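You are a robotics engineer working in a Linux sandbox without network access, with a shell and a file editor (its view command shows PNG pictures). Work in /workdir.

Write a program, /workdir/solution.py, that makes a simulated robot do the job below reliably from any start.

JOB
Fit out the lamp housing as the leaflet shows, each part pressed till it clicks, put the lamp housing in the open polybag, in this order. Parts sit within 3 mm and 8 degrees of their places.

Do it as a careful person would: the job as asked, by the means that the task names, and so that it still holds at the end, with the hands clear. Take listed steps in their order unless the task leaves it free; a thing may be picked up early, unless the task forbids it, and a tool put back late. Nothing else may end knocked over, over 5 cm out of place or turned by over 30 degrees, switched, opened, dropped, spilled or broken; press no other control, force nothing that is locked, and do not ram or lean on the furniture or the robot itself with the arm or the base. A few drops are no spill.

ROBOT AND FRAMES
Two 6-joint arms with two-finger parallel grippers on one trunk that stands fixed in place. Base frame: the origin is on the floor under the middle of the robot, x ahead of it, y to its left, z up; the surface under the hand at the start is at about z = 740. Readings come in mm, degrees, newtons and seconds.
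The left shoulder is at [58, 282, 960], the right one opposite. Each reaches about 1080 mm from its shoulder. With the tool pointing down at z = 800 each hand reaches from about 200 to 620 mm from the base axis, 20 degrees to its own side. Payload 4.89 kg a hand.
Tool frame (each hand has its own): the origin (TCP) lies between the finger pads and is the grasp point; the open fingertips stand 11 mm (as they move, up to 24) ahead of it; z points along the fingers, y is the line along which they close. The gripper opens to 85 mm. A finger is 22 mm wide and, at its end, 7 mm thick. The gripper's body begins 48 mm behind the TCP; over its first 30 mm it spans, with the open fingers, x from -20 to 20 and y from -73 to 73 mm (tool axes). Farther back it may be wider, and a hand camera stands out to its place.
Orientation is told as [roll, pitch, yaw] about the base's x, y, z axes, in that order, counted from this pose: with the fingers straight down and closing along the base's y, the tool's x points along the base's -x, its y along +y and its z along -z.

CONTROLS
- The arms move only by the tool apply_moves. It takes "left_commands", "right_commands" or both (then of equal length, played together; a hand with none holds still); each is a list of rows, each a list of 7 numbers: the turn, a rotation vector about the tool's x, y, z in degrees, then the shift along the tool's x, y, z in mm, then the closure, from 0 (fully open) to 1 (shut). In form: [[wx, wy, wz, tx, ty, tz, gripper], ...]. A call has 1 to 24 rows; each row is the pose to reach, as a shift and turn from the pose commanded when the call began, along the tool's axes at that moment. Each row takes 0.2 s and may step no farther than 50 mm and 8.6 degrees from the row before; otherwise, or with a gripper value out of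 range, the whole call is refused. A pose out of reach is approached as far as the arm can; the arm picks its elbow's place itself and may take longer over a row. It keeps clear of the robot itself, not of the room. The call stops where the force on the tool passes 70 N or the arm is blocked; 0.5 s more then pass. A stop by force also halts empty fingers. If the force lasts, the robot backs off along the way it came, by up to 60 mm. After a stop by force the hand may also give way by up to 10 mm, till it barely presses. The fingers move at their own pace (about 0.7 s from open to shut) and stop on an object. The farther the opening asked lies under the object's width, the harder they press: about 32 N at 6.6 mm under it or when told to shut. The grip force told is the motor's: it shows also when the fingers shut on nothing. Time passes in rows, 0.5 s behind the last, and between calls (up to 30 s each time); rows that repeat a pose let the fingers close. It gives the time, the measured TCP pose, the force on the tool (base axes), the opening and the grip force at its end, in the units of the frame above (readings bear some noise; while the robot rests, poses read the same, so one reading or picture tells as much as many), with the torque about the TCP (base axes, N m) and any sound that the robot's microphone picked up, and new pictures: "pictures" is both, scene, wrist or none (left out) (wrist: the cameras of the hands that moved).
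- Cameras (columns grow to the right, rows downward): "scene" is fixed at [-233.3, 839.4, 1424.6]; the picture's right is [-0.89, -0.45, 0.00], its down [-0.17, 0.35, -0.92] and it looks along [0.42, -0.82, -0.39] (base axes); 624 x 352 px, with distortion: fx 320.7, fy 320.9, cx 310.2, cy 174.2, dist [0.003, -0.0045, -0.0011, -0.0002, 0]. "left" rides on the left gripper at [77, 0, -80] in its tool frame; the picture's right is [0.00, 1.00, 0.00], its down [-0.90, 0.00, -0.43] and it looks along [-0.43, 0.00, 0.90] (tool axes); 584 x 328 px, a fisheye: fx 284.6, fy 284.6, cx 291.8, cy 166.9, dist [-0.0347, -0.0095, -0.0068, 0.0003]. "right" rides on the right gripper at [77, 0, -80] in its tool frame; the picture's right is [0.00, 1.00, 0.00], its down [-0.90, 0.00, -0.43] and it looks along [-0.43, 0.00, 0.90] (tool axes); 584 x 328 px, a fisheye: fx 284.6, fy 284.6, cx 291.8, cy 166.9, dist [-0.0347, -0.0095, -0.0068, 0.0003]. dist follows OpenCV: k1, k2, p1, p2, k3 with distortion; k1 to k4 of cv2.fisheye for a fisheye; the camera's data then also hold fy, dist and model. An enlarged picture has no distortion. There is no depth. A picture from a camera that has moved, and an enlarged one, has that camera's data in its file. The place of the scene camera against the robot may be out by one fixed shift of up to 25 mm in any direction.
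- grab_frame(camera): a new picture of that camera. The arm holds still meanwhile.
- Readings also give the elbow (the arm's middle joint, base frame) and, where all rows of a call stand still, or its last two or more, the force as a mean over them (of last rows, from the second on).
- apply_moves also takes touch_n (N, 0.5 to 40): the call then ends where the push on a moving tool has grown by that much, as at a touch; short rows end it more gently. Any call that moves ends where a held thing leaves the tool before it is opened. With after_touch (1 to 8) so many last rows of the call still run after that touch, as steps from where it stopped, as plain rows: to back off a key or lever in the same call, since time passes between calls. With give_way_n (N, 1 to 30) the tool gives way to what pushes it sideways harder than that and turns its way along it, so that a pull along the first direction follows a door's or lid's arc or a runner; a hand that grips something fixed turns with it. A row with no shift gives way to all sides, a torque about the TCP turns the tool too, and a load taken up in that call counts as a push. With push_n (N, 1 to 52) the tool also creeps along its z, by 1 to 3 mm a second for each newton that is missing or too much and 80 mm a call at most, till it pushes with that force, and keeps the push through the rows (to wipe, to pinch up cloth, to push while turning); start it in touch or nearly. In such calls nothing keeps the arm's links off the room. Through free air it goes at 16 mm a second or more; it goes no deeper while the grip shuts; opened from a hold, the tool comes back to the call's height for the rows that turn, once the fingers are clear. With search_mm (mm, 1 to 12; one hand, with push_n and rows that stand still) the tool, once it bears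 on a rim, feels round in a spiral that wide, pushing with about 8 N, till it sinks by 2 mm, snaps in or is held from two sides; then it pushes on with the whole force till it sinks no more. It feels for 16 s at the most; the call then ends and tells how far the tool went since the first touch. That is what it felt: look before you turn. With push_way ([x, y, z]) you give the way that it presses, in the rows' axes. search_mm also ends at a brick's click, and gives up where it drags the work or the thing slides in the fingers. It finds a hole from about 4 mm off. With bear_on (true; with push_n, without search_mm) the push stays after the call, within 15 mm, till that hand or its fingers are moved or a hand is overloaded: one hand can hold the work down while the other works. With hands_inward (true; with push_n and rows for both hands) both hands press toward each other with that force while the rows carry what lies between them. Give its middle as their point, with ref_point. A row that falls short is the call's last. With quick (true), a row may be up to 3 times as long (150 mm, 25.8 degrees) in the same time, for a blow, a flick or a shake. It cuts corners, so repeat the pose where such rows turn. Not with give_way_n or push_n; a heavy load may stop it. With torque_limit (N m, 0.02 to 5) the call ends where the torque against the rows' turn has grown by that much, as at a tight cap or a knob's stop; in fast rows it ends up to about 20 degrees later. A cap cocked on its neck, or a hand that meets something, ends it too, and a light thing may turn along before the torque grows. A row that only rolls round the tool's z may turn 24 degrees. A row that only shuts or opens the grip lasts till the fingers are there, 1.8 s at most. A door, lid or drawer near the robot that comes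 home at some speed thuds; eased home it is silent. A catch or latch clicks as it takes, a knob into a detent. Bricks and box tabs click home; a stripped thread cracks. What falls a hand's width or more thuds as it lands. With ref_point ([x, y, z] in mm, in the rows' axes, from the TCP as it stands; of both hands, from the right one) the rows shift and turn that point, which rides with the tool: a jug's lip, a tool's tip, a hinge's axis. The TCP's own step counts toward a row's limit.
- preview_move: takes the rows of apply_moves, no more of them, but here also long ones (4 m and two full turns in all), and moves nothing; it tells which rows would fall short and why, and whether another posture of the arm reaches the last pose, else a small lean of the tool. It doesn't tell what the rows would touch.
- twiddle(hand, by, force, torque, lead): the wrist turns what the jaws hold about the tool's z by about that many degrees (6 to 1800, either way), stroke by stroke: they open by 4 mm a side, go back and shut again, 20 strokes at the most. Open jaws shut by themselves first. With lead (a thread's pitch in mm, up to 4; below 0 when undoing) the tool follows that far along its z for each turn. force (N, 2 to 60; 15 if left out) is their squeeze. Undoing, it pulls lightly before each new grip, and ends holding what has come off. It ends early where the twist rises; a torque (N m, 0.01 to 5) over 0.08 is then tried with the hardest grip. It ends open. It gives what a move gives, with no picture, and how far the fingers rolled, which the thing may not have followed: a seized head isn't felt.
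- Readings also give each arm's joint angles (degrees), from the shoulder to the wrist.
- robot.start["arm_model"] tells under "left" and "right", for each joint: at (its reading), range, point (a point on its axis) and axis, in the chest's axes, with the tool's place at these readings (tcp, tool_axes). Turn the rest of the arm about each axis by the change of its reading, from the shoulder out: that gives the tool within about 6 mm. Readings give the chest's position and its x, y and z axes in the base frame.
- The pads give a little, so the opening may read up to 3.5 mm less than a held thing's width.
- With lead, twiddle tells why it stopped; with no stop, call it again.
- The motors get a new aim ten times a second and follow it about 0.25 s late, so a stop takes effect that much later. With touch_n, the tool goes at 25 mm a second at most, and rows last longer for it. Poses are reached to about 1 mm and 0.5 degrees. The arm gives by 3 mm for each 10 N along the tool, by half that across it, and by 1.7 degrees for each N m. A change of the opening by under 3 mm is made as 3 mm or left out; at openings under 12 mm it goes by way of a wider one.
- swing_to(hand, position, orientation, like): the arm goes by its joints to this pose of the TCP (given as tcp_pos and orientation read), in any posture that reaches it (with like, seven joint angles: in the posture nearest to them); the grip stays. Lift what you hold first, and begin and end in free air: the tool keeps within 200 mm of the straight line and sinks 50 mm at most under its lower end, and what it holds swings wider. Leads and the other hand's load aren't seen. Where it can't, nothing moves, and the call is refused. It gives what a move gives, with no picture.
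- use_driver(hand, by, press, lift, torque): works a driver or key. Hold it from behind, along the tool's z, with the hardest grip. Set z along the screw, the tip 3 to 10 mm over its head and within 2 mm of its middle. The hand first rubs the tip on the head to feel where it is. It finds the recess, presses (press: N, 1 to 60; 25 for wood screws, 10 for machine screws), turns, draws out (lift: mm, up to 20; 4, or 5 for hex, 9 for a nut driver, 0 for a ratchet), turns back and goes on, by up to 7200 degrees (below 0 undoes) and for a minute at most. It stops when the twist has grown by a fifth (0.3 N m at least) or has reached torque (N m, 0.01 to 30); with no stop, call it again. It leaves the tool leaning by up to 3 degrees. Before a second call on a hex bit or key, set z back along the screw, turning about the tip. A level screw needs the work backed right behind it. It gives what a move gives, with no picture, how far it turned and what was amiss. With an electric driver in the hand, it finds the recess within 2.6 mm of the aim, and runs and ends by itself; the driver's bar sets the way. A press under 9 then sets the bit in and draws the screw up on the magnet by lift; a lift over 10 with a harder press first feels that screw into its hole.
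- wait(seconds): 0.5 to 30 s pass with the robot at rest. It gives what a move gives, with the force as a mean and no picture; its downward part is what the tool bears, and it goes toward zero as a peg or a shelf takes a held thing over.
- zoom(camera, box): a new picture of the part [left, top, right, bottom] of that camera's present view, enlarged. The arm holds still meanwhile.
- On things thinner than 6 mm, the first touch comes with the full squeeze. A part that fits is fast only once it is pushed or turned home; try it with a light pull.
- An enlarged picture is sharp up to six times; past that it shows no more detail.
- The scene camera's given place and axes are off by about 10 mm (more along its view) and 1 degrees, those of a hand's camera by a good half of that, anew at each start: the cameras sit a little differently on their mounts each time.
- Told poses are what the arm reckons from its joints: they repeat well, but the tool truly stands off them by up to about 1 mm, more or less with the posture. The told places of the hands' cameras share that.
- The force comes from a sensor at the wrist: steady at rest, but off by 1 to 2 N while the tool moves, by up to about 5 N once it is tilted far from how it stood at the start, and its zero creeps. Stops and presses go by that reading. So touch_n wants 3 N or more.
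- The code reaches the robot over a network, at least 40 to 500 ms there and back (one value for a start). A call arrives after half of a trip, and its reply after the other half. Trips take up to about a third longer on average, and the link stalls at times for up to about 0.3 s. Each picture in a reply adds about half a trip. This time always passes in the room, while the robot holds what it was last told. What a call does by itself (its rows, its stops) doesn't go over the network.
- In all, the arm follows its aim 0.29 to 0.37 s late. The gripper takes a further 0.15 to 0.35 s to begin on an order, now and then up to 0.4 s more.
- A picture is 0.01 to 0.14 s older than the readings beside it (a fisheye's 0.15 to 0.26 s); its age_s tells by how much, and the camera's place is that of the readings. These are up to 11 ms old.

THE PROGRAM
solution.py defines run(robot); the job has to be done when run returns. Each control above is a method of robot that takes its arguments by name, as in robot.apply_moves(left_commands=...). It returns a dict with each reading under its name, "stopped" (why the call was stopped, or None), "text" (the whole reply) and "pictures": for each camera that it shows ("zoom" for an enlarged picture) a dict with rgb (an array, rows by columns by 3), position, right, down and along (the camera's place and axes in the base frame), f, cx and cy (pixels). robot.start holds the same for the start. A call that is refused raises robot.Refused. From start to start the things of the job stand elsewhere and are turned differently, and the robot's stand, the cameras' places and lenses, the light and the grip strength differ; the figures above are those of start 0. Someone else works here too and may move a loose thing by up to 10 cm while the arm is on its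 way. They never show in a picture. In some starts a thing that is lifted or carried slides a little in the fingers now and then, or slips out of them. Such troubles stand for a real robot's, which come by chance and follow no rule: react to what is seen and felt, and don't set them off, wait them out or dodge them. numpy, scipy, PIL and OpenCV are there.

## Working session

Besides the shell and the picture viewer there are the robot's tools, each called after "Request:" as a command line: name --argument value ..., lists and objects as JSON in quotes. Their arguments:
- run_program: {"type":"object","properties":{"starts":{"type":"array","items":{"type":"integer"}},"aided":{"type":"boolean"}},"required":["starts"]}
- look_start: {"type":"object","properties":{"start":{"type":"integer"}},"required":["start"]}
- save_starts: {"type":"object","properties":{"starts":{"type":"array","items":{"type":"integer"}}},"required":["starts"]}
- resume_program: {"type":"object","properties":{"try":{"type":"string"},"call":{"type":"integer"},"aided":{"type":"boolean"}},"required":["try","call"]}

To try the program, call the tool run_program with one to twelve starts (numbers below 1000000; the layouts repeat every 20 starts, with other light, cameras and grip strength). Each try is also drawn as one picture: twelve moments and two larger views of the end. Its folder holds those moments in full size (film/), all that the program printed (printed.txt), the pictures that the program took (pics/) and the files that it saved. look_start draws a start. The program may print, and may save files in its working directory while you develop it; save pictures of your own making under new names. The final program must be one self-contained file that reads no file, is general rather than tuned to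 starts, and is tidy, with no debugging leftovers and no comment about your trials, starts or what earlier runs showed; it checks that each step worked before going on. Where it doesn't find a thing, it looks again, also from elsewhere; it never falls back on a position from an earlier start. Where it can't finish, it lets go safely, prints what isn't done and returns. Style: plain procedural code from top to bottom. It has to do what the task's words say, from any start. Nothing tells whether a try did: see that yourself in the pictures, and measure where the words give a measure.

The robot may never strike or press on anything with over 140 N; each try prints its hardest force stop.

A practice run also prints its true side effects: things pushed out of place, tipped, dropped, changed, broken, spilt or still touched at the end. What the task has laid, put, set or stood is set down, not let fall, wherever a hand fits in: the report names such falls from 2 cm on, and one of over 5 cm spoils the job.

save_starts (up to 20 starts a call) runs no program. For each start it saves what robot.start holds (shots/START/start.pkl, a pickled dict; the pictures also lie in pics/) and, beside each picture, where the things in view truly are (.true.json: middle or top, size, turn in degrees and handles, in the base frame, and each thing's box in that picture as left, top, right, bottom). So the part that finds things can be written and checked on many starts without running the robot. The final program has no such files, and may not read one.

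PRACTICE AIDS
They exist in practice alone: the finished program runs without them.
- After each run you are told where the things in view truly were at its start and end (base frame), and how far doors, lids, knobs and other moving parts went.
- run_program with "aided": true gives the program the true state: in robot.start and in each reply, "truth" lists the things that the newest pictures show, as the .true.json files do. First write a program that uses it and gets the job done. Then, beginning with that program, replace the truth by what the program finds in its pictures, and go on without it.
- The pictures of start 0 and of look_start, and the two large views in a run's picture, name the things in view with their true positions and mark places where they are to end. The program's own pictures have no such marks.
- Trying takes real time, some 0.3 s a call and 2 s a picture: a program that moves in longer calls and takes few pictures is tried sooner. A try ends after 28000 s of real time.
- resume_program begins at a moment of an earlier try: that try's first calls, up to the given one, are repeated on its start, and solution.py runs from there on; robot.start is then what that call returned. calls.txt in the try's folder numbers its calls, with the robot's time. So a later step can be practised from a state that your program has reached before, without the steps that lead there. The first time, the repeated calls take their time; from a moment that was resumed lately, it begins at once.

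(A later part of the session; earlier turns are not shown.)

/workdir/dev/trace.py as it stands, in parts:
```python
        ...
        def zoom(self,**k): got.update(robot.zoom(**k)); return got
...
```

Request:
run_program --starts '[11,251,271,291,311,243,249,254,257,258,252,242]'

```text
start 11: the program ran to its end; ended at 1142 s after 560 calls; force stops 1, the hardest at 70 N; side effects: none; picture: runs/067_start11/film.png
truly, at the start (base frame, mm): spring clip middle [711.0, 401.0, 747.0], turned 14.0 degrees; spring clip middle [563.0, 389.0, 743.0], turned -83.0 degrees; cable grommet middle [747.0, 320.0, 749.0], turned 126.0 degrees; terminal block middle [544.0, 448.0, 748.0], turned 152.0 degrees; terminal cover middle [724.0, 259.0, 751.0], turned -166.0 degrees; lamp driver middle [763.0, 523.0, 751.0], turned -27.0 degrees; lamp housing middle [712.0, 100.0, 802.0], turned -90.0 degrees; open polybag middle [712.0, -190.0, 779.0]
truly, at the end (base frame, mm): spring clip middle [715.0, -265.0, 765.0], turned -90.0 degrees; spring clip middle [715.0, -110.0, 765.0], turned 90.0 degrees; cable grommet middle [715.0, -187.0, 783.0], turned -97.0 degrees; terminal block middle [681.0, -188.0, 789.0], turned 90.0 degrees; terminal cover middle [681.0, -188.0, 792.0], turned -90.0 degrees; lamp driver middle [748.0, -187.0, 792.0], turned -90.0 degrees; lamp housing middle [715.0, -187.0, 772.0], turned -90.0 degrees; open polybag middle [712.0, -190.0, 778.0]

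start 251: the program ran to its end; ended at 716 s after 372 calls; force stops 0; side effects: none; picture: runs/067_start251/film.png
truly, at the start (base frame, mm): spring clip middle [711.0, 401.0, 747.0], turned 14.0 degrees; spring clip middle [563.0, 389.0, 743.0], turned -83.0 degrees; cable grommet middle [747.0, 320.0, 749.0], turned 126.0 degrees; terminal block middle [544.0, 448.0, 748.0], turned 152.0 degrees; terminal cover middle [724.0, 258.0, 751.0], turned -166.0 degrees; lamp driver middle [763.0, 523.0, 751.0], turned -27.0 degrees; lamp housing middle [712.0, 100.0, 802.0], turned -90.0 degrees; open polybag middle [712.0, -190.0, 779.0]
truly, at the end (base frame, mm): spring clip middle [718.0, -268.0, 765.0], turned -90.0 degrees; spring clip middle [718.0, -114.0, 765.0], turned 90.0 degrees; cable grommet middle [718.0, -191.0, 783.0], turned 173.0 degrees; terminal block middle [684.0, -191.0, 789.0], turned 91.0 degrees; terminal cover middle [684.0, -191.0, 792.0], turned -90.0 degrees; lamp driver middle [751.0, -191.0, 792.0], turned -90.0 degrees; lamp housing middle [718.0, -191.0, 772.0], turned -90.0 degrees; open polybag middle [713.0, -190.0, 778.0]

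start 271: the program ran to its end; ended at 895 s after 459 calls; force stops 0; side effects: none; picture: runs/067_start271/film.png
truly, at the start (base frame, mm): spring clip middle [711.0, 401.0, 747.0], turned 14.0 degrees; spring clip middle [563.0, 389.0, 743.0], turned -83.0 degrees; cable grommet middle [747.0, 320.0, 749.0], turned 126.0 degrees; terminal block middle [544.0, 448.0, 748.0], turned 152.0 degrees; terminal cover middle [724.0, 259.0, 751.0], turned -166.0 degrees; lamp driver middle [763.0, 523.0, 751.0], turned -27.0 degrees; lamp housing middle [712.0, 100.0, 802.0], turned -90.0 degrees; open polybag middle [712.0, -190.0, 779.0]
truly, at the end (base frame, mm): spring clip middle [719.0, -264.0, 765.0], turned -91.0 degrees; spring clip middle [718.0, -110.0, 765.0], turned 91.0 degrees; cable grommet middle [719.0, -187.0, 783.0], turned 168.0 degrees; terminal block middle [685.0, -187.0, 789.0], turned 90.0 degrees; terminal cover middle [685.0, -187.0, 792.0], turned -90.0 degrees; lamp driver middle [752.0, -187.0, 792.0], turned -90.0 degrees; lamp housing middle [719.0, -187.0, 772.0], turned -90.0 degrees; open polybag middle [712.0, -190.0, 778.0]

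start 291: the program ran to its end; ended at 714 s after 385 calls; force stops 0; side effects: none; picture: runs/067_start291/film.png
truly, at the start (base frame, mm): spring clip middle [711.0, 401.0, 747.0], turned 14.0 degrees; spring clip middle [563.0, 389.0, 743.0], turned -83.0 degrees; cable grommet middle [747.0, 320.0, 749.0], turned 126.0 degrees; terminal block middle [544.0, 448.0, 748.0], turned 152.0 degrees; terminal cover middle [724.0, 259.0, 751.0], turned -166.0 degrees; lamp driver middle [763.0, 523.0, 751.0], turned -27.0 degrees; lamp housing middle [712.0, 100.0, 802.0], turned -90.0 degrees; open polybag middle [712.0, -190.0, 779.0]
truly, at the end (base frame, mm): spring clip middle [716.0, -264.0, 765.0], turned -90.0 degrees; spring clip middle [716.0, -110.0, 765.0], turned 90.0 degrees; cable grommet middle [716.0, -187.0, 783.0], turned 148.0 degrees; terminal block middle [682.0, -187.0, 789.0], turned -90.0 degrees; terminal cover middle [682.0, -187.0, 792.0], turned -90.0 degrees; lamp driver middle [749.0, -187.0, 792.0], turned -90.0 degrees; lamp housing middle [716.0, -187.0, 772.0], turned -90.0 degrees; open polybag middle [712.0, -190.0, 778.0]

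start 311: the program ran to its end; ended at 760 s after 356 calls; force stops 0; side effects: none; picture: runs/067_start311/film.png
truly, at the start (base frame, mm): spring clip middle [711.0, 401.0, 747.0], turned 14.0 degrees; spring clip middle [563.0, 389.0, 743.0], turned -83.0 degrees; cable grommet middle [747.0, 320.0, 749.0], turned 126.0 degrees; terminal block middle [544.0, 448.0, 748.0], turned 152.0 degrees; terminal cover middle [724.0, 258.0, 751.0], turned -166.0 degrees; lamp driver middle [763.0, 523.0, 751.0], turned -27.0 degrees; lamp housing middle [712.0, 100.0, 802.0], turned -90.0 degrees; open polybag middle [712.0, -190.0, 779.0]; leaflet middle [947.0, 191.0, 873.0], turned -92.0 degrees
truly, at the end (base frame, mm): spring clip middle [715.0, -265.0, 765.0], turned -90.0 degrees; spring clip middle [715.0, -110.0, 765.0], turned 89.0 degrees; cable grommet middle [715.0, -188.0, 783.0], turned -78.0 degrees; terminal block middle [681.0, -188.0, 789.0], turned 90.0 degrees; terminal cover middle [681.0, -188.0, 792.0], turned -90.0 degrees; lamp driver middle [748.0, -187.0, 792.0], turned -90.0 degrees; lamp housing middle [715.0, -188.0, 772.0], turned -90.0 degrees; open polybag middle [712.0, -190.0, 778.0]

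start 243: the program ran to its end; ended at 692 s after 338 calls; force stops 0; side effects: none; picture: runs/067_start243/film.png
truly, at the start (base frame, mm): spring clip middle [596.0, 356.0, 755.0], turned -171.0 degrees; spring clip middle [746.0, 267.0, 747.0], turned 132.0 degrees; cable grommet middle [574.0, 410.0, 749.0], turned -34.0 degrees; terminal block middle [545.0, 188.0, 748.0], turned 9.0 degrees; terminal cover middle [750.0, 200.0, 751.0], turned 38.0 degrees; lamp driver middle [681.0, 441.0, 751.0], turned 153.0 degrees; lamp housing middle [712.0, 50.0, 802.0], turned -90.0 degrees; open polybag middle [712.0, -240.0, 779.0]
truly, at the end (base frame, mm): spring clip middle [717.0, -315.0, 765.0], turned -90.0 degrees; spring clip middle [717.0, -161.0, 765.0], turned 90.0 degrees; cable grommet middle [717.0, -238.0, 783.0], turned 143.0 degrees; terminal block middle [683.0, -238.0, 789.0], turned 90.0 degrees; terminal cover middle [683.0, -238.0, 792.0], turned 90.0 degrees; lamp driver middle [750.0, -238.0, 792.0], turned -90.0 degrees; lamp housing middle [717.0, -238.0, 772.0], turned -90.0 degrees; open polybag middle [712.0, -240.0, 778.0]

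start 249: the program ran to its end; ended at 807 s after 422 calls; force stops 0; side effects: none; picture: runs/067_start249/film.png
truly, at the start (base frame, mm): spring clip middle [719.0, 360.0, 747.0], turned -45.0 degrees; spring clip middle [613.0, 388.0, 747.0], turned -87.0 degrees; cable grommet middle [842.0, 224.0, 749.0], turned -176.0 degrees; terminal block middle [803.0, 171.0, 748.0], turned -21.0 degrees; terminal cover middle [536.0, 271.0, 751.0], turned -57.0 degrees; lamp driver middle [651.0, 186.0, 751.0], turned 39.0 degrees; lamp housing middle [712.0, 50.0, 802.0], turned -90.0 degrees; open polybag middle [712.0, -240.0, 779.0]
truly, at the end (base frame, mm): spring clip middle [711.0, -161.0, 765.0], turned 90.0 degrees; spring clip middle [712.0, -315.0, 765.0], turned -90.0 degrees; cable grommet middle [711.0, -238.0, 783.0], turned -57.0 degrees; terminal block middle [677.0, -238.0, 789.0], turned -90.0 degrees; terminal cover middle [677.0, -238.0, 792.0], turned -90.0 degrees; lamp driver middle [744.0, -238.0, 792.0], turned -90.0 degrees; lamp housing middle [711.0, -238.0, 772.0], turned -90.0 degrees; open polybag middle [712.0, -240.0, 778.0]

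start 254: the program ran to its end; ended at 849 s after 412 calls; force stops 0; side effects: none; picture: runs/067_start254/film.png
truly, at the start (base frame, mm): spring clip middle [865.0, 58.0, 747.0], turned -43.0 degrees; spring clip middle [539.0, 235.0, 745.0], turned 131.0 degrees; cable grommet middle [892.0, 158.0, 749.0], turned 9.0 degrees; terminal block middle [615.0, 39.0, 748.0], turned -36.0 degrees; terminal cover middle [677.0, 85.0, 751.0], turned 143.0 degrees; lamp driver middle [755.0, 142.0, 751.0], turned -76.0 degrees; lamp housing middle [662.0, -100.0, 802.0], turned -90.0 degrees; open polybag middle [662.0, -390.0, 779.0]
truly, at the end (base frame, mm): spring clip middle [661.0, -309.0, 765.0], turned 90.0 degrees; spring clip middle [661.0, -463.0, 765.0], turned -91.0 degrees; cable grommet middle [661.0, -386.0, 783.0], turned 100.0 degrees; terminal block middle [627.0, -386.0, 789.0], turned -90.0 degrees; terminal cover middle [627.0, -386.0, 792.0], turned 90.0 degrees; lamp driver middle [694.0, -386.0, 792.0], turned -90.0 degrees; lamp housing middle [661.0, -386.0, 772.0], turned -90.0 degrees; open polybag middle [662.0, -390.0, 778.0]

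start 257: the program ran to its end; ended at 759 s after 361 calls; force stops 0; side effects: none; picture: runs/067_start257/film.png
truly, at the start (base frame, mm): spring clip middle [490.0, 112.0, 751.0], turned 126.0 degrees; spring clip middle [759.0, 174.0, 747.0], turned -47.0 degrees; cable grommet middle [452.0, -125.0, 749.0], turned 59.0 degrees; terminal block middle [671.0, 155.0, 748.0], turned -112.0 degrees; terminal cover middle [793.0, 292.0, 751.0], turned 4.0 degrees; lamp driver middle [697.0, 67.0, 751.0], turned -32.0 degrees; lamp housing middle [612.0, -100.0, 802.0], turned -90.0 degrees; open polybag middle [612.0, -390.0, 779.0]
truly, at the end (base frame, mm): spring clip middle [611.0, -465.0, 765.0], turned -90.0 degrees; spring clip middle [611.0, -310.0, 765.0], turned 89.0 degrees; cable grommet middle [611.0, -388.0, 783.0], turned 119.0 degrees; terminal block middle [577.0, -388.0, 789.0], turned -90.0 degrees; terminal cover middle [577.0, -388.0, 792.0], turned 90.0 degrees; lamp driver middle [644.0, -387.0, 792.0], turned -89.0 degrees; lamp housing middle [611.0, -388.0, 772.0], turned -90.0 degrees; open polybag middle [612.0, -390.0, 778.0]

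start 258: the program ran to its end; ended at 730 s after 381 calls; force stops 0; side effects: none; picture: runs/067_start258/film.png
truly, at the start (base frame, mm): spring clip middle [545.0, 286.0, 745.0], turned -56.0 degrees; spring clip middle [759.0, 148.0, 747.0], turned -7.0 degrees; cable grommet middle [645.0, 284.0, 749.0], turned 16.0 degrees; terminal block middle [703.0, 315.0, 748.0], turned -79.0 degrees; terminal cover middle [518.0, -49.0, 751.0], turned -58.0 degrees; lamp driver middle [664.0, 131.0, 751.0], turned 103.0 degrees; lamp housing middle [662.0, -50.0, 802.0], turned -90.0 degrees; open polybag middle [662.0, -340.0, 779.0]
truly, at the end (base frame, mm): spring clip middle [668.0, -415.0, 765.0], turned -91.0 degrees; spring clip middle [669.0, -261.0, 765.0], turned 91.0 degrees; cable grommet middle [668.0, -338.0, 783.0], turned 28.0 degrees; terminal block middle [634.0, -337.0, 789.0], turned -90.0 degrees; terminal cover middle [634.0, -337.0, 792.0], turned -90.0 degrees; lamp driver middle [701.0, -338.0, 792.0], turned -90.0 degrees; lamp housing middle [668.0, -338.0, 772.0], turned -90.0 degrees; open polybag middle [662.0, -340.0, 778.0]

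start 252: the program ran to its end; ended at 745 s after 336 calls; force stops 0; side effects: none; picture: runs/067_start252/film.png
truly, at the start (base frame, mm): spring clip middle [716.0, 443.0, 747.0], turned -87.0 degrees; spring clip middle [374.0, 306.0, 747.0], turned 178.0 degrees; cable grommet middle [554.0, 214.0, 749.0], turned 139.0 degrees; terminal block middle [636.0, 207.0, 748.0], turned 136.0 degrees; terminal cover middle [617.0, 313.0, 751.0], turned -146.0 degrees; lamp driver middle [558.0, 463.0, 751.0], turned 95.0 degrees; lamp housing middle [562.0, 50.0, 802.0], turned -90.0 degrees; open polybag middle [562.0, -240.0, 779.0]; leaflet middle [852.0, 165.0, 873.0], turned -84.0 degrees
truly, at the end (base frame, mm): spring clip middle [561.0, -160.0, 765.0], turned 90.0 degrees; spring clip middle [561.0, -314.0, 765.0], turned -90.0 degrees; cable grommet middle [561.0, -237.0, 783.0], turned -167.0 degrees; terminal block middle [527.0, -237.0, 789.0], turned 90.0 degrees; terminal cover middle [527.0, -237.0, 792.0], turned -90.0 degrees; lamp driver middle [594.0, -237.0, 792.0], turned -90.0 degrees; lamp housing middle [561.0, -237.0, 772.0], turned -90.0 degrees; open polybag middle [562.0, -240.0, 778.0]

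start 242: the program ran to its end; ended at 886 s after 478 calls; force stops 0; side effects: none; picture: runs/067_start242/film.png
truly, at the start (base frame, mm): spring clip middle [614.0, 205.0, 747.0], turned -99.0 degrees; spring clip middle [461.0, 227.0, 747.0], turned -113.0 degrees; cable grommet middle [682.0, 386.0, 749.0], turned 147.0 degrees; terminal block middle [479.0, 98.0, 748.0], turned 4.0 degrees; terminal cover middle [573.0, 473.0, 751.0], turned 172.0 degrees; lamp driver middle [689.0, 229.0, 751.0], turned -91.0 degrees; lamp housing middle [612.0, 50.0, 802.0], turned -90.0 degrees; open polybag middle [612.0, -240.0, 779.0]; leaflet middle [886.0, 208.0, 873.0], turned -105.0 degrees
truly, at the end (base frame, mm): spring clip middle [613.0, -319.0, 765.0], turned -90.0 degrees; spring clip middle [613.0, -165.0, 765.0], turned 89.0 degrees; cable grommet middle [613.0, -242.0, 783.0], turned -79.0 degrees; terminal block middle [579.0, -242.0, 789.0], turned 90.0 degrees; terminal cover middle [579.0, -242.0, 792.0], turned 90.0 degrees; lamp driver middle [646.0, -242.0, 792.0], turned -90.0 degrees; lamp housing middle [613.0, -242.0, 772.0], turned -90.0 degrees; open polybag middle [615.0, -271.0, 778.0]
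```

```bash
cd /workdir; python3 dev/t42.py 067; cat dev/tr.sh; W=170 sh dev/tr.sh 67 11 1 110
```

```text
#!/bin/sh
# tr.sh RUN START [from] [to] : compact trace
grep -v "so far" runs/0$1_start$2/trace.txt | awk -v a=${3:-0} -v b=${4:-99999} '$1+0>=a && $1+0<=b' | sed -e 's/array(//g; s/\])/]/g; s/  */ /g; s/\[ /[/g; s/ \]/]/g; s/; the commanded pose is now the measured one//' | awk '/lower/{sub(/F \[.*\] touch/,"");sub(/ *[0-9.]* lower/,"");printf "%s", $0; l=1; next} {if(l)print ""; l=0; print}' | cut -c1-${W:-220}
 26.6 bag 0.82 [718.5 -190.6] -1 view 1
 80.1 bag 0.83 [715.1 -187.9] -1 view 1
 80.1 survey True {'housing': ([712.0, 99.0], 0), 'nest': ([712.0, 99.0], 0), 'leaflet': ([853.0, 192.0], -2), 'bag': ([715.0, -188.0], -1), 'rack': ([610.0, 341.0], 0)} 
 104.8 pose clip left 0.90 ([562.4, 390.4, 743.3], [-19., -0., -98.], -83) views [19, 20, 21] call 50
 104.8 plan left cost 20.0 close y tilt 34 open +5 roll 0 to [672. 479.] next left
```

```bash
cd /workdir; ls runs/067_start242; tail -32 runs/067_start242/trace.txt | cut -c1-220
```

```text
calls.txt
film
film.png
log.pkl
pics
printed.txt
solution.py
trace.txt
 626.4 NO VIEWPOINT ('left', array([687.2,  49.7, 747. ]), 220, 0, 56, True)
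 633.8 SPREAD [580. 427.] view 91 left width 36 cost -0.79 at [583. 427.] to [622. 305.]
 648.4 take o 32.0 grip N 41.0 missed [ 0.2  0.  -0.4] call 347
 651.0    ! left [597.8 379.6 820. ] F [0.5, 0.9, 0.3] o 0.0 ['stopped in row 9 (left hand): the held thing left the tool; the commanded pose is now the measured one']
 664.1 housing True [-0.2  0.2] 0.0 views [94, 95]
 666.2 deck clear view 96
 680.3 pose cover left 0.98 (array([590.6, 395.6, 751. ]), array([  0.,   0., 100.]), 157) views [98, 99, 100] call 367
 680.3 plan left cost 0.1 close x tilt 0 open +10 SEAT 0
 700.5 take o 41.6 grip N 40.5 missed [-0.2 -0.   0.1] call 376
 705.5 housing True [-0.  -0.9] -0.5 views [102]
 724.9    lower [0.5 0.2 1.2] 6N
 728.2    ! left [581.1  49.3 840.2] F [-1.1, 3.6, 17.1] o 41.6 ['heard: snap']
 729.3 press [0.2 0.1 0.3] F [2.2, 1.8, 5.4]
 751.2 pose driver left 0.99 (array([690. , 228.9, 751. ]), array([ -0.,  -0., 100.]), -91) views [104, 105, 106] call 407
 751.2 plan left cost 0.0 close x tilt 0 open +10 SEAT 0
 767.2 take o 65.9 grip N 40.7 missed [ 0.4  0.  -0.1] call 415
 771.3 housing True [0.9 0.2] 0.3 views [108]
 785.6    lower [ 0.3 -0.4  1.6] 7N
 790.0    ! left [648.5  48.5 835.8] F [-3.0, 3.1, 19.0] o 65.9 ['heard: snap']
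 791.1 press [ 0.1 -0.5  0.3] F [-0.5, 1.5, 8.2]
 803.1 housing True [-1.4  0.1] 0.1 views [109, 110]
 806.2 bag 0.83 [ 609.4 -236.2] 0 view 111
 822.4    ! right [ 611.8 -120.9  942.3] F [-0.6, 0.4, -0.4] o 0.0 ['heard: thud', 'stopped in row 13 (right hand): the held thing left the tool; the commanded pose is now the measured one']
 826.9 CARRY FAILED
 842.0 search housing True [ 617.5 -149.8  773.5] tilt 1.1 yaw 1.3 views 112
 846.3 bag 0.62 [ 613.1 -242.2] 3 view 116
 848.5    RISK 650 right  [ 651. -219. 1075.] [ 651. -219. 1075.] [ 620. -190.  851.] room -24 at 24/25 reach 135 cpu 0.5
 876.2    lower [-0.4  0.4 14.1] F [-1.2, 0.6, -1.7] touch
 881.3 carried
 881.3 housing True [-0.9  0.9] 0.2 views [117]
 883.5 bag 0.69 [ 608.2 -273.1] 0 view 118
 886.4 END cpu 72 calls 478
```

```bash
cd /workdir; cat dev/t42.py | head -20; W=190 sh dev/tr.sh 67 11 100 640
```

```text
import glob,re,sys,numpy as np
for f in sorted(sum([glob.glob('runs/0%s_start*/trace.txt'%r) for r in sys.argv[1:]],[])):
    T=open(f).read(); m=re.search(r"'housing': \(\[([-\d.]+), ([-\d.]+)\]",T)
    H=np.array(m.groups(),float); kind=None; ev=[]; took=0
    for l in T.split('\n'):
        k=re.match(r"\s*[\d.]+ pose (\w+) ",l)
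        if k: kind=k.group(1)
        if ' bag 0' in l and kind: kind='housing'
        if ' take o' in l: took=float(l.split()[0])
        if 'left the tool' in l:
            p=np.array(re.search(r"! \w+ \[([^\]]*)\]",l).group(1).split(),float)
            ev.append('slip:%s(r%d,z%d,t%.0f)'%(kind,np.linalg.norm(p[:2]-H),p[2]-740,float(l.split()[0])-took)); slip=True
        elif 'thud' in l: ev.append('thud')
        if 'PRESS FAILED' in l: ev.append('pressfail:'+kind)
        elif 'SEAT FAILED' in l and not (ev and (ev[-1].startswith(('slip','pressfail','thud')))): ev.append('seatfail:'+kind)
        if 'NOT THERE' in l: ev.append('moved:'+kind)
        elif 'TAKE FAILED' in l and not (ev and ev[-1].startswith(('moved','slip'))): ev.append('takefail:'+kind)
        for w in ('SPREAD','STRAY','NO PLAN','NO VIEWPOINT','RISK','pop','blocked','housing False','search housing'):
            if w in l: ev.append(w)
        h=re.search(r'housing True \[\s*([-\d.]+)\s+([-\d.]+)',l)
 104.8 pose clip left 0.90 ([562.4, 390.4, 743.3], [-19., -0., -98.], -83) views [19, 20, 21] call 50
 104.8 plan left cost 20.0 close y tilt 34 open +5 roll 0 to [672. 479.] next left
 125.0 TAKE FAILED o 18.8 grip N 0.1 missed [-0. 0. 0.] call 59
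 130.2 housing True [0.8 2.8] 0.3 views [23, 24]
 132.4 deck clear view 25
 146.8 pose clip left 0.91 ([569.5, 387.5, 743.3], [-19., 0., -98.], -90) views [27, 28, 29] call 72
 146.8 NO PLAN
 146.8 NO PLAN
 146.8 NO PLAN
 146.8 SPREAD [569. 387.] view 29 left width 39 cost -0.41 at [562. 388.] to [672. 479.]
 166.4 ! left [563.4 389.9 772.4] F [-2.5, 1.7, 4.1] o 0.0 ['stopped in row 2 (left hand): the held thing left the tool']
 170.6 TAKE FAILED o 49.2 grip N 0.1 missed [0. 0. 0.] call 80
 174.0 housing True [-0.3 -0.5] 0.1 views [30, 31]
 176.2 deck clear view 32
 190.6 pose clip left 0.90 ([569.4, 368.9, 743.3], [-19., 0., -98.], -89) views [34, 35, 36] call 93
 190.6 NO PLAN
 190.6 NO PLAN
 190.6 NO PLAN
 190.6 SPREAD [569. 369.] view 36 left width 42 cost -0.22 at [560. 368.] to [672. 479.]
 215.3 TAKE FAILED o 52.4 grip N 0.0 missed [0. 0. 0.] call 101
 218.6 housing True [-0.1 0.2] -0.0 views [37, 38]
 220.8 deck clear view 39
 235.2 pose clip left 0.94 ([570. , 355.3, 743.5], [-16., 4., -99.], -90) views [41, 42, 43] call 114
 235.2 NO PLAN
 235.2 SPREAD [570. 355.] view 43 left width 40 cost -0.49 at [565. 354.] to [672. 479.]
 252.9 ! left [565.7 354.7 768.4] F [0.7, -0.1, 1.7] o 7.6 ['stopped in row 1 (left hand): the held thing left the tool']
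 254.5 ! left [564.5 354.2 806.] F [0.3, -0.6, 0.3] o 0.0 ['stopped in row 5 (left hand): the held thing left the tool']
 254.5 take o 0.0 grip N 27.4 missed [-0.9 0. -0.6] call 121
 271.6 pose clip left 0.90 ([568.8, 340.6, 743.3], [-19., -0., -98.], -90) views [45, 46, 47] call 131
 271.6 NO PLAN
 271.6 SPREAD [569. 341.] view 47 left width 41 cost -0.22 at [559. 339.] to [672. 479.]
 289.1 ! left [559.8 339. 772.9] F [-0.2, 0.2, 2.5] o 0.0 ['stopped in row 2 (left hand): the held thing left the tool']
 293.0 TAKE FAILED o 50.8 grip N 0.3 missed [0. 0. 0.] call 139
 296.1 housing True [-0. -0.3] 0.0 views [48, 49]
 298.3 deck clear view 50
 312.5 pose clip left 0.91 ([569.9, 325.1, 743.3], [-19., 0., -98.], -90) views [52, 53, 54] call 152
 312.5 NO PLAN
 312.5 NO PLAN
 312.5 NO PLAN
 312.5 SPREAD [570. 325.] view 54 left width 42 cost -0.22 at [561. 323.] to [672. 479.]
 337.2 TAKE FAILED o 52.0 grip N 0.0 missed [0. 0. 0.] call 160
 340.3 housing True [0.4 0.3] -0.1 views [55, 56]
 342.6 deck clear view 57
 356.7 pose clip left 0.94 ([570. , 308.5, 743.6], [-16., 6., -99.], -91) views [59, 60, 61] call 173
 356.7 NO PLAN
 356.7 NO PLAN
 356.7 plan left cost 20.1 close x tilt 24 open +10 roll 0 to [672. 479.] next left
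 381.5 TAKE FAILED o 48.8 grip N 0.1 missed [0. -0. 0.] call 182
 384.6 housing True [-0.5 -0.2] -0.0 views [63, 64]
 386.9 deck clear view 65
 400.8 pose clip left 0.90 ([570.1, 296.5, 743.3], [-19., 0., -98.], -90) views [67, 68, 69] call 195
 400.8 NO PLAN
 400.8 NO PLAN
 400.8 NO PLAN
 400.8 SPREAD [570. 297.] view 69 right width 39 cost -0.46 at [563. 297.] to [597. 4.]
 427.8 pose clip right 0.93 ([569.9, 293.9, 743.7], [-16., 6., -98.], -91) views [71, 72, 73] call 204
 427.8 NO PLAN
 427.8 NO PLAN
 427.8 plan left cost 18.8 close x tilt 23 open +10 roll 0 to [672. 479.] next left
 453.7 pose clip left 0.90 ([570. , 296.1, 743.3], [-19., 0., -98.], -90) views [75, 76, 77] call 213
 453.7 NO PLAN
 453.7 NO PLAN
 453.7 NO PLAN
 453.7 SPREAD [570. 296.] view 77 left width 40 cost -0.49 at [565. 295.] to [672. 479.]
 476.4 ! left [565.8 295.6 772.9] F [0.2, 0.8, 1.7] o 0.0 ['stopped in row 2 (left hand): the held thing left the tool']
 480.2 TAKE FAILED o 49.6 grip N 0.1 missed [0. 0. 0.] call 221
 483.2 housing True [-0. 0.2] 0.1 views [78, 79]
 485.3 deck clear view 80
 499.5 pose clip left 0.92 ([569.7, 276.7, 743.3], [-19., 0., -98.], -90) views [82, 83, 84] call 234
 499.5 NO PLAN
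 499.5 SPREAD [570. 277.] view 84 left width 17 cost -0.74 at [569. 256.] to [672. 479.]
 524.0 TAKE FAILED o 26.8 grip N 0.1 missed [0. 0. 0.] call 243
 528.4 housing True [0.1 -0.2] -0.1 views [85, 86]
 530.6 deck clear view 87
 544.8 pose clip left 0.85 ([567.2, 276.9, 743.3], [-19., 0., -98.], -85) views [89, 90, 91] call 256
 544.8 NO PLAN
 544.8 NO PLAN
 544.8 NO PLAN
 544.8 SPREAD [567. 277.] view 91 left width 18 cost -0.64 at [567. 256.] to [672. 479.]
 566.7 take o 13.6 grip N 34.6 missed [-0. 0. 0.7] call 263
 [0.4 -0.5 0.8] 
 593.5 pose clip left 0.88 ([672. , 478.3, 743.3], [-19., 0., -98.], -177) views [93, 94, 95] call 276
 593.5 plan left cost 7.5 close y tilt 50 open +10 roll 108 to [772. 379.] next left
 612.3 take o 13.6 grip N 35.5 missed [-0.2 -0. -0.] call 284
 [0.1 0.3 -0.1] 
```

View /workdir/runs/067_start242/film.png

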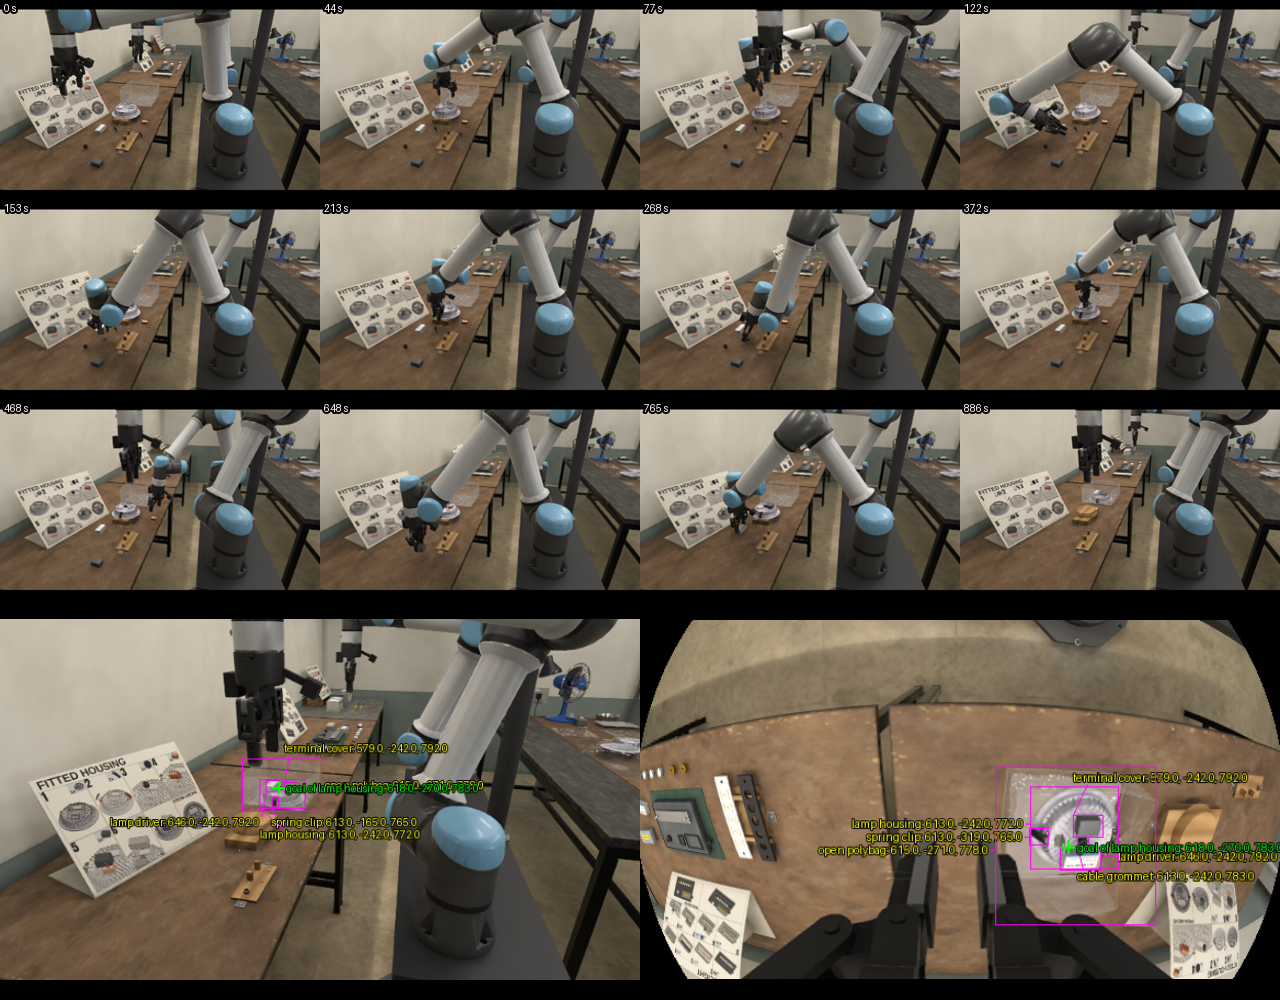

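```bash
cd /workdir; sed -n 50,62p runs/067_start11/calls.txt | cut -c1-260; grep -n "70\b\|force" runs/067_start11/trace.txt | cut -c1-200 | head; grep -n -i "force" runs/067_start11/calls.txt | cut -c1-200 | head; sed -n 1,119p dev/trace.py | grep -n "take\|lower" ; ls runs/067_start11/pics | sed -n 18,34p
```

```text
50 104.9 s zoom
51 110.0 s apply_moves
52 113.1 s apply_moves
53 113.2 s zoom
54 116.4 s apply_moves
55 118.3 s apply_moves
56 119.7 s apply_moves
57 121.5 s apply_moves
58 123.0 s apply_moves
59 125.0 s apply_moves
60 125.1 s zoom
61 130.2 s apply_moves
62 130.3 s zoom
15: 170.6 TAKE FAILED o 49.2 grip N 0.1 missed [0. 0. 0.] call 80
26: 235.2 pose clip left 0.94 (array([570. , 355.3, 743.5]), array([-16.,   4., -99.]), -90) views [41, 42, 43] call 114
28: 235.2 SPREAD [570. 355.] view 43 left width 40 cost -0.49 at [565. 354.] to [672. 479.]
43: 312.5 SPREAD [570. 325.] view 54 left width 42 cost -0.22 at [561. 323.] to [672. 479.]
44: 333.3    ! left [561.1 323.8 773.2] F [1.1, -0.9, 2.6] o 0.0 ['stops so far: 1, the hardest at 70 N', 'stopped in row 1 (left hand): the force on the tool passed its limit at 70 N (the readings ar
48: 356.7 pose clip left 0.94 (array([570. , 308.5, 743.6]), array([-16.,   6., -99.]), -91) views [59, 60, 61] call 173
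55: 400.8 pose clip left 0.90 (array([570.1, 296.5, 743.3]), array([-19.,   0., -98.]), -90) views [67, 68, 69] call 195
59: 400.8 SPREAD [570. 297.] view 69 right width 39 cost -0.46 at [563. 297.] to [597.   4.]
64: 453.7 pose clip left 0.90 (array([570. , 296.1, 743.3]), array([-19.,   0., -98.]), -90) views [75, 76, 77] call 213
68: 453.7 SPREAD [570. 296.] view 77 left width 40 cost -0.49 at [565. 295.] to [672. 479.]
65:@wrap('take')
67:    g=way['grip']; ok=old(robot,way); h=way['hand']; say('take' if ok else 'TAKE FAILED','o',readings[h+'_opening'],'grip N',readings[h+'_finger_force'],'missed',(inv(g)@way['grip'])[:3,3],'call',LOG['calls']); return ok
90:@wrap('lower')
93:    if hand in loads or jaws[hand]==0 or r: say('   lower',tool_pose(hand)[:3,3]-goal[:3,3],'F',readings[hand+'_wrist_force'],'touch' if r else 'free')
98:    say('   lower',tool_pose(hand)[:3,3]-LOG['goal'][:3,3],'%.0fN'%(push_of(hand)-r[1])); return r
017_zoom.png
020_zoom.json
020_zoom.png
022_zoom.json
022_zoom.png
025_zoom.json
025_zoom.png
027_zoom.json
027_zoom.png
031_zoom.json
031_zoom.png
033_zoom.json
033_zoom.png
036_zoom.json
036_zoom.png
040_zoom.json
040_zoom.png
```

```bash
cd /workdir; cat dev/trace.py; cat dev/t26.py
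```

```text
# ======== dev trace
import pickle, time
np.set_printoptions(precision=1,suppress=True,linewidth=200)
LOG={'views':[],'events':[]}; TRUTH={}
OUT=open('trace.txt','w')
def say(*a): print('%6.1f'%readings['clock'],*a,file=OUT,flush=True)
def note_truth(r):
    if r.get('truth'):
        for name in {t['name'] for t in r['truth']}: TRUTH[name]=[t for t in r['truth'] if t['name']==name]
def wrap(name):
    def deco(f):
        old=globals()[name]; globals()[name]=lambda *a,**k: f(old,*a,**k)
    return deco
@wrap('play')
def _(old,robot,hand,steps,**o):
    r=old(robot,hand,steps,**o); LOG['calls']=LOG.get('calls',0)+1
    extra=[l for l in r['text'].split('\n') if not l.startswith(('left_','right_','chest','clock')) and 'allow a turn' not in l and 'changed by as much' not in l]
    rep=[l for l in extra if 'so far' in l]
    if rep==LOG.get('rep'): extra=[l for l in extra if l not in rep]
    LOG['rep']=rep
    if extra: say('   !',hand,tool_pose(hand)[:3,3],'F',r[hand+'_wrist_force'],'o',r[hand+'_opening'],extra)
    return r
@wrap('photograph')
def _(old,robot,hand,target,radius):
    got={}
    class Spy:
        def zoom(self,**k): got.update(robot.zoom(**k)); return got
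    v=old(Spy(),hand,target,radius); v['truth']=got.get('truth'); LOG['calls']=LOG.get('calls',0)+1
    v['n']=len(LOG['views']); LOG['views'].append(dict(v,rgb=cv2.imencode('.png',v['rgb'])[1],clock=readings['clock'],call=LOG['calls'])); return v
@wrap('best_route')
def _(old,hand,goal):
    t0=time.process_time(); r=old(hand,goal); start=tool_pose(hand); t0=time.process_time()-t0
    c=sum(risks(hand,[start]+r))
    if c>6:
        way=[p for a,b in zip([start]+r,r) for p in way_between(hand,a,b,10)[1:]]
        rooms=[room(hand,p,readings[hand+'_opening']) for p in way]; i=int(np.argmin(rooms))
        say('   RISK %.0f'%c,hand,'load' if hand in loads else '',start[:3,3].round(),r[0][:3,3].round(),goal[:3,3].round(),'room %.0f at %d/%d'%(rooms[i],i,len(way)),'reach %.0f'%min(spare_reach(hand,p) for p in way),'cpu %.1f'%t0)
    return r
@wrap('viewpoint')
def _(old,*a):
    p=old(*a)
    if p is None: say('NO VIEWPOINT',a)
    return p
def snapshot(): return pickle.loads(pickle.dumps(dict(things=things,cameras=cameras,obstacles={k:[h.points for h in v] for k,v in obstacles.items()})))
@wrap('survey')
def _(old,robot):
    ok=old(robot); say('survey',ok,{k:(v[:2,3].round().tolist(),round(heading(v[:3,0]))) for k,v in things.items()},[(min(p['misfits'],key=p['misfits'].get),p['middle'][:2].round().tolist()) for p in bench.get('parts',[])]); return ok
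@wrap('find_pose')
def _(old,kind,views,part):
    s,P=old(kind,views,part); LOG['events'].append(('pose',kind,[v['n'] for v in views],{k:v for k,v in part.items() if k!='inside'},s,P,snapshot()))
    say('pose',kind,views[0]['hand'],'%.2f'%s,None if P is None else (P[:3,3],(P[2,:3]*100).round(),round(heading(P[:3,0]))),'views',[v['n'] for v in views],'call',LOG['calls']); return s,P
@wrap('plan_move')
def _(old,*a):
    w=old(*a)
    if w is None: say('NO PLAN')
    else: say('plan','%s cost %.1f close %s tilt %.0f open +%.0f %s'%(w['hand'],w['cost'],'xyz'[np.argmax(abs(w['grip'][:3,1]))],angle_between((w['pose']@w['grip'])[:3,2],-UP),w['opening']-w['width'],'SEAT %d'%w['number'] if 'seat' in w else 'roll %.0f to %s next %s'%(norm(rotation_vector(w['tipped'])),w['goal'][:2,3].round(),w['next hand'])))
    return w
@wrap('still_there')
def _(old,robot,hand,kind,pose):
    ok=old(robot,hand,kind,pose); LOG['events'].append(('there',kind,[len(LOG['views'])-1],None,ok,pose,snapshot()))
    if not ok: say('NOT THERE view',len(LOG['views'])-1)
    return ok
@wrap('take')
def _(old,robot,way):
    g=way['grip']; ok=old(robot,way); h=way['hand']; say('take' if ok else 'TAKE FAILED','o',readings[h+'_opening'],'grip N',readings[h+'_finger_force'],'missed',(inv(g)@way['grip'])[:3,3],'call',LOG['calls']); return ok
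@wrap('look_at_housing')
def _(old,robot,hand):
    H=things['housing']; n=len(LOG['views']); ok=old(robot,hand); D=inv(H)@things['housing']
    LOG['events'].append(('housing',LOG.get('kind'),list(range(n,len(LOG['views']))),None,ok,LOG.get('grip'),snapshot()))
    say('housing',ok,D[:2,3],'%.1f'%heading(D[:3,0]),'views',list(range(n,len(LOG['views'])))); return ok
@wrap('search_for_housing')
def _(old,robot,hand,swing):
    n=len(LOG['views']); ok=old(robot,hand,swing); P=things['housing']; LOG['events'].append(('housing',None,list(range(n,len(LOG['views']))),None,ok,None,snapshot()))
    say('search housing',ok,apply(P,[0,0,-7.8]),'tilt %.1f yaw %.1f'%(angle_between(P[:3,2],UP),heading(P[:3,0])),'views',n); return ok
@wrap('find_bag')
def _(old,views):
    l,P=old(views); say('bag %.2f'%l,P[:2,3],round(heading(P[:3,0])),'view',views[0]['n']); return l,P
@wrap('carry_housing')
def _(old,robot,hand):
    r=old(robot,hand); say('carried' if r else 'CARRY FAILED'); return r
@wrap('plan_spreading')
def _(old,part,whim):
    w=old(part,whim); say('SPREAD',part['middle'][:2].round(),'view',len(LOG['views'])-1,None if w is None else '%s width %.0f cost %.2f at %s to %s'%(w['hand'],w['width'],w['cost'],(w['pose']@w['grip'])[:2,3].round(),w['goal'][:2,3].round())); return w
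@wrap('stray_on_housing')
def _(old,robot,kind):
    p=old(robot,kind); LOG['events'].append(('stray',kind,[len(LOG['views'])-1],{k:list(v) for k,v in fitted.items()},p,None,snapshot()))
    say('deck clear' if p is None else 'STRAY',*([] if p is None else [apply(inv(things['housing']),p.mean(0))[:2].round(),len(p)]),'view',len(LOG['views'])-1); return p
@wrap('lower')
def _(old,robot,hand,goal,*hs):
    r=old(robot,hand,goal,*hs)
    if hand in loads or jaws[hand]==0 or r: say('   lower',tool_pose(hand)[:3,3]-goal[:3,3],'F',readings[hand+'_wrist_force'],'touch' if r else 'free')
    return r
@wrap('feel_seat')
def _(old,robot,way,offset):
    r=old(robot,way,offset); hand=way['hand']; LOG['goal']=things['housing']@way['seat']@way['grip']
    say('   lower',tool_pose(hand)[:3,3]-LOG['goal'][:3,3],'%.0fN'%(push_of(hand)-r[1])); return r
@wrap('press')
def _(old,robot,hand,unloaded,depth):
    old(robot,hand,unloaded,depth); say('press' if clicked() else 'PRESS FAILED',tool_pose(hand)[:3,3]-LOG['goal'][:3,3],'F',readings[hand+'_wrist_force'])
@wrap('press_home')
def _(old,robot,way):
    LOG['kind'],LOG['grip']=way['kind'],way['grip']; r=old(robot,way); LOG['kind']=None
    if not r: say('SEAT FAILED')
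    return r
@wrap('run')
def _(old,robot):
    try: old(robot)
    finally:
        LOG['bench']={k:(np.float16(v) if k in('tones','quality') else v) for k,v in bench.items() if k not in('space','inland','parts')}; LOG['snap']=snapshot()
        say('END cpu %.0f'%time.process_time(),'calls',LOG.get('calls')); pickle.dump(LOG,open('log.pkl','wb'))
@wrap('begin')
def _(old,robot):
    if 'left' not in (robot.start.get('pictures') or {}):
        robot.start['pictures']={h:robot.grab_frame(camera=h)['pictures'][h] for h in HANDS}
        old(robot); jaws.update({h:robot.start[h+'_opening'] for h in HANDS})
        for h in HANDS: move(robot,h,raised(tool_pose(h),330)); set_jaws(robot,h,85)
    else: old(robot)
# show views: t26.py cols scale RUN:START:v,v,v
import sys
args=sys.argv[1:]; sys.argv=sys.argv[:1]
exec(open('dev/ev.py').read().split('def crop')[0])
ims=[]
for a in args[2:]:
    r,s,ns=a.split(':'); L=getlog(int(r),s)
    ims+=[label(bgr(view(L,int(n))),f'{s}/{n}') for n in ns.split(',')]
montage(ims,int(args[0]),float(args[1]))
```

```bash
cd /workdir; for s in 251 271 291 311; do W=150 sh dev/tr.sh 67 $s 90 260 | grep -A3 "pose clip.*56[0-9]\." | head -5; done; grep -h -A2 "pose clip.*\[56[0-9]\.[0-9 ]*, 3[89]" runs/0[45]*_start*1/trace.txt | cut -c1-150 | grep -v "^--" | sed 's/array//g' | head -40
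cat > solution.py <<'E'
import numpy as np, cv2
def run(robot):
    def shot(n):
        r=robot.zoom(camera='left',box=[212,100,372,230]); cv2.imwrite('s%d.png'%n,r['pictures']['zoom']['rgb'][...,::-1])
        print(n,r['left_tcp_pos'],r['left_orientation'],r['left_opening'],r['left_wrist_force'],[(t['middle'],t.get('turn')) for t in r['truth'] if 'clip' in t['name']])
    shot(0)
    for i,o in enumerate((14,0)):
        robot.apply_moves(left_commands=[[0,0,0,0,0,0,1-o/85]]*2); shot(i+1)
E
```

```text
 103.5 pose clip left 0.89 ([563.1, 389.9, 743.3], [-19., 0., -98.], -82) views [19, 20, 21] call 50
 103.5 plan left cost 20.0 close y tilt 34 open +5 roll 0 to [673. 480.] next left
 123.4 TAKE FAILED o 18.8 grip N 0.0 missed [-0. 0. 0.] call 59
 128.4 housing True [-0. 1.1] 0.8 views [23, 24]
--
 115.4 pose clip left 0.93 ([563.4, 388.9, 743.5], [-17., 3., -98.], -83) views [19, 20, 21] call 50
 115.4 NO PLAN
 115.4 plan left cost 17.8 close y tilt 15 open +5 roll 0 to [673. 481.] next left
 136.7 take o 13.6 grip N 37.2 missed [0.2 0. -0.1] call 58
 103.7 pose clip left 0.93 ([563.1, 389.3, 743.4], [-16., 3., -99.], -83) views [19, 20, 21] call 50
 103.7 NO PLAN
 103.7 plan left cost 17.8 close y tilt 16 open +5 roll 0 to [672. 479.] next left
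 122.8 take o 13.7 grip N 27.4 missed [0.7 0. 0.1] call 58
 113.5 pose clip left 0.93 ([562.7, 389.4, 743.4], [-16., 2., -99.], -83) views [19, 20, 21] call 50
 113.5 NO PLAN
 113.5 plan left cost 17.8 close y tilt 16 open +5 roll 0 to [672. 480.] next left
 135.2 take o 13.7 grip N 29.4 missed [0.2 0. -0.3] call 58
 108.7 pose clip left 0.93 (([562.2, 388.1, 741.7]), ([-16.,   1., -99.]), -83) views [19, 20, 21] call 50
 108.7 plan left cost 19.0 close y tilt 16 open +5 roll 0 to [673. 481.] next left
 128.2 take o 13.7 grip N 32.9 missed [-0.1  0.  -0.1] call 58
 249.1 pose clip left 0.92 (([562.2, 389.5, 741.8]), ([-16.,   2., -99.]), -83) views [30, 31, 32] call 107
 249.1 plan left cost 17.8 close y tilt 16 open +5 roll 0 to [697. 380.] next left
 270.5 take o 13.5 grip N 28.9 missed [-0.   0.  -0.5] call 115
 209.3 pose clip left 0.93 (([562.7, 388.7, 741.9]), ([-17.,   3., -99.]), -83) views [30, 31, 32] call 107
 209.3 plan left cost 19.0 close y tilt 15 open +5 roll 0 to [697. 431.] next left
 227.9 take o 13.7 grip N 29.8 missed [-0.9  0.  -0.4] call 115
 110.7 pose clip left 0.88 (([562.5, 389.6, 743.3]), ([-19.,   0., -98.]), -83) views [19, 20, 21] call 50
 110.7 plan left cost 6.3 close y tilt 34 open +5 roll 108 to [671. 480.] next left
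 127.6    lower [ 0.2 -0.3  5.8] F [1.3, -0.9, 0.2] touch
 152.0 pose clip left 0.88 (([562.6, 389.2, 743.3]), ([-19.,   0., -98.]), -83) views [27, 28, 29] call 71
 152.0 plan left cost 6.9 close y tilt 34 open +5 roll 108 to [671. 480.] next left
 168.0    lower [-0.2 -0.1  5.6] F [0.8, -1.7, -0.2] touch
 192.5 pose clip left 0.88 (([562.6, 389.7, 743.3]), ([-19.,  -0., -98.]), -83) views [35, 36, 37] call 92
 192.5 plan left cost 7.7 close y tilt 42 open +5 roll 108 to [671. 480.] next left
 208.2    lower [0.1 0.5 6.4] F [1.6, -1.1, 0.4] touch
 233.2 pose clip left 0.88 (([562.4, 389.5, 743.3]), ([-19.,  -0., -98.]), -83) views [43, 44, 45] call 113
 233.2 plan left cost 8.4 close y tilt 34 open +5 roll 108 to [671. 480.] next left
 248.8    lower [0.2 0.1 5.4] F [1.8, 0.0, 0.5] touch
 273.4 pose clip left 0.89 (([562.6, 389. , 743.3]), ([-19.,   0., -98.]), -83) views [51, 52, 53] call 134
 273.4 plan left cost 7.1 close y tilt 34 open +5 roll 108 to [671. 480.] next left
 289.6    lower [ 0.4 -0.1  6. ] F [2.0, -1.6, 0.0] touch
 313.9 pose clip left 0.88 (([562.6, 389.4, 743.3]), ([-19.,  -0., -98.]), -83) views [59, 60, 61] call 155
 313.9 plan left cost 7.5 close y tilt 34 open +5 roll 108 to [671. 480.] next left
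 329.8    lower [-0.4  0.   5.6] F [1.2, -0.5, 0.1] touch
 354.5 pose clip left 0.87 (([562.6, 389.1, 743.3]), ([-19.,   0., -98.]), -83) views [67, 68, 69] call 176
 354.5 plan left cost 6.7 close y tilt 34 open +5 roll 108 to [671. 480.] next left
 370.5    lower [-0.4  0.   5.3] F [0.2, -1.4, -0.1] touch
 395.1 pose clip left 0.89 (([562.5, 389.1, 743.3]), ([-19.,  -0., -98.]), -83) views [75, 76, 77] call 197
 395.1 plan left cost 7.3 close y tilt 42 open +5 roll 108 to [671. 480.] next left
 416.3 take o 13.6 grip N 34.8 missed [-0.6  0.  -0.2] call 206
 105.7 pose clip left 0.88 (([562.6, 389.4, 743.3]), ([-19.,   0., -98.]), -83) views [19, 20, 21] call 50
 105.7 plan left cost 7.0 close y tilt 50 open +5 roll 108 to [672. 479.] next left
 126.6 TAKE FAILED o 18.7 grip N 0.1 missed [0. 0. 0.] call 59
 150.4 pose clip left 0.90 (([569.2, 391.6, 743.3]), ([-19.,   0., -98.]), -90) views [27, 28, 29] call 73
 150.4 NO PLAN
 150.4 SPREAD [569. 392.] view 29 left width 41 cost -0.22 at [559. 390.] to [672. 479.]
 112.7 pose clip left 0.93 (([561.5, 389.1, 742.1]), ([-17.,   3., -99.]), -83) views [19, 20, 21] call 50
```

Request:
resume_program --try "067_start11" --call 56 --aided true

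```text
start 11: the program crashed; ended at 120 s after 1 calls; force stops 0; side effects: none; picture: runs/068_start11/film.png
truly, at the start (base frame, mm): spring clip middle [711.0, 401.0, 747.0], turned 14.0 degrees; spring clip middle [563.0, 389.0, 743.0], turned -83.0 degrees; cable grommet middle [747.0, 320.0, 749.0], turned 126.0 degrees; terminal block middle [544.0, 448.0, 748.0], turned 152.0 degrees; terminal cover middle [724.0, 259.0, 751.0], turned -166.0 degrees; lamp driver middle [763.0, 523.0, 751.0], turned -27.0 degrees; lamp housing middle [712.0, 100.0, 802.0], turned -90.0 degrees; open polybag middle [712.0, -190.0, 779.0]
truly, at the end (base frame, mm): spring clip middle [711.0, 401.0, 747.0], turned 14.0 degrees; spring clip middle [563.0, 389.0, 743.0], turned -83.0 degrees; cable grommet middle [747.0, 320.0, 749.0], turned 126.0 degrees; terminal block middle [544.0, 448.0, 748.0], turned 152.0 degrees; terminal cover middle [724.0, 259.0, 751.0], turned -166.0 degrees; lamp driver middle [763.0, 523.0, 751.0], turned -27.0 degrees; lamp housing middle [712.0, 100.0, 802.0], turned -90.0 degrees; open polybag middle [712.0, -190.0, 779.0]; leaflet middle [947.0, 192.0, 873.0], turned -92.0 degrees
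Traceback (most recent call last):
  File "solution.py", line 6, in run
    shot(0)
    ~~~~^^^
  File "solution.py", line 5, in shot
    print(n,r['left_tcp_pos'],r['left_orientation'],r['left_opening'],r['left_wrist_force'],[(t['middle'],t.get('turn')) for t in r['truth'] if 'clip' in t['name']])
            ~^^^^^^^^^^^^^^^^
KeyError: 'left_tcp_pos'
```

```bash
cd /workdir; cat > solution.py <<'E'
import numpy as np, cv2
def run(robot):
    def shot(n,r):
        z=robot.zoom(camera='left',box=[222,110,362,240]); cv2.imwrite('s%d.png'%n,z['pictures']['zoom']['rgb'][...,::-1])
        print(n,r['left_tcp_pos'],r['left_orientation'],r['left_opening'],r['left_wrist_force'],[t for t in z['truth'] if 'clip' in t['name']])
    shot(0,robot.start)
    for i,o in enumerate((14,0)):
        shot(i+1,robot.apply_moves(left_commands=[[0,0,0,0,0,0,1-o/85]]*2))
E
```

```text
(no output)
```

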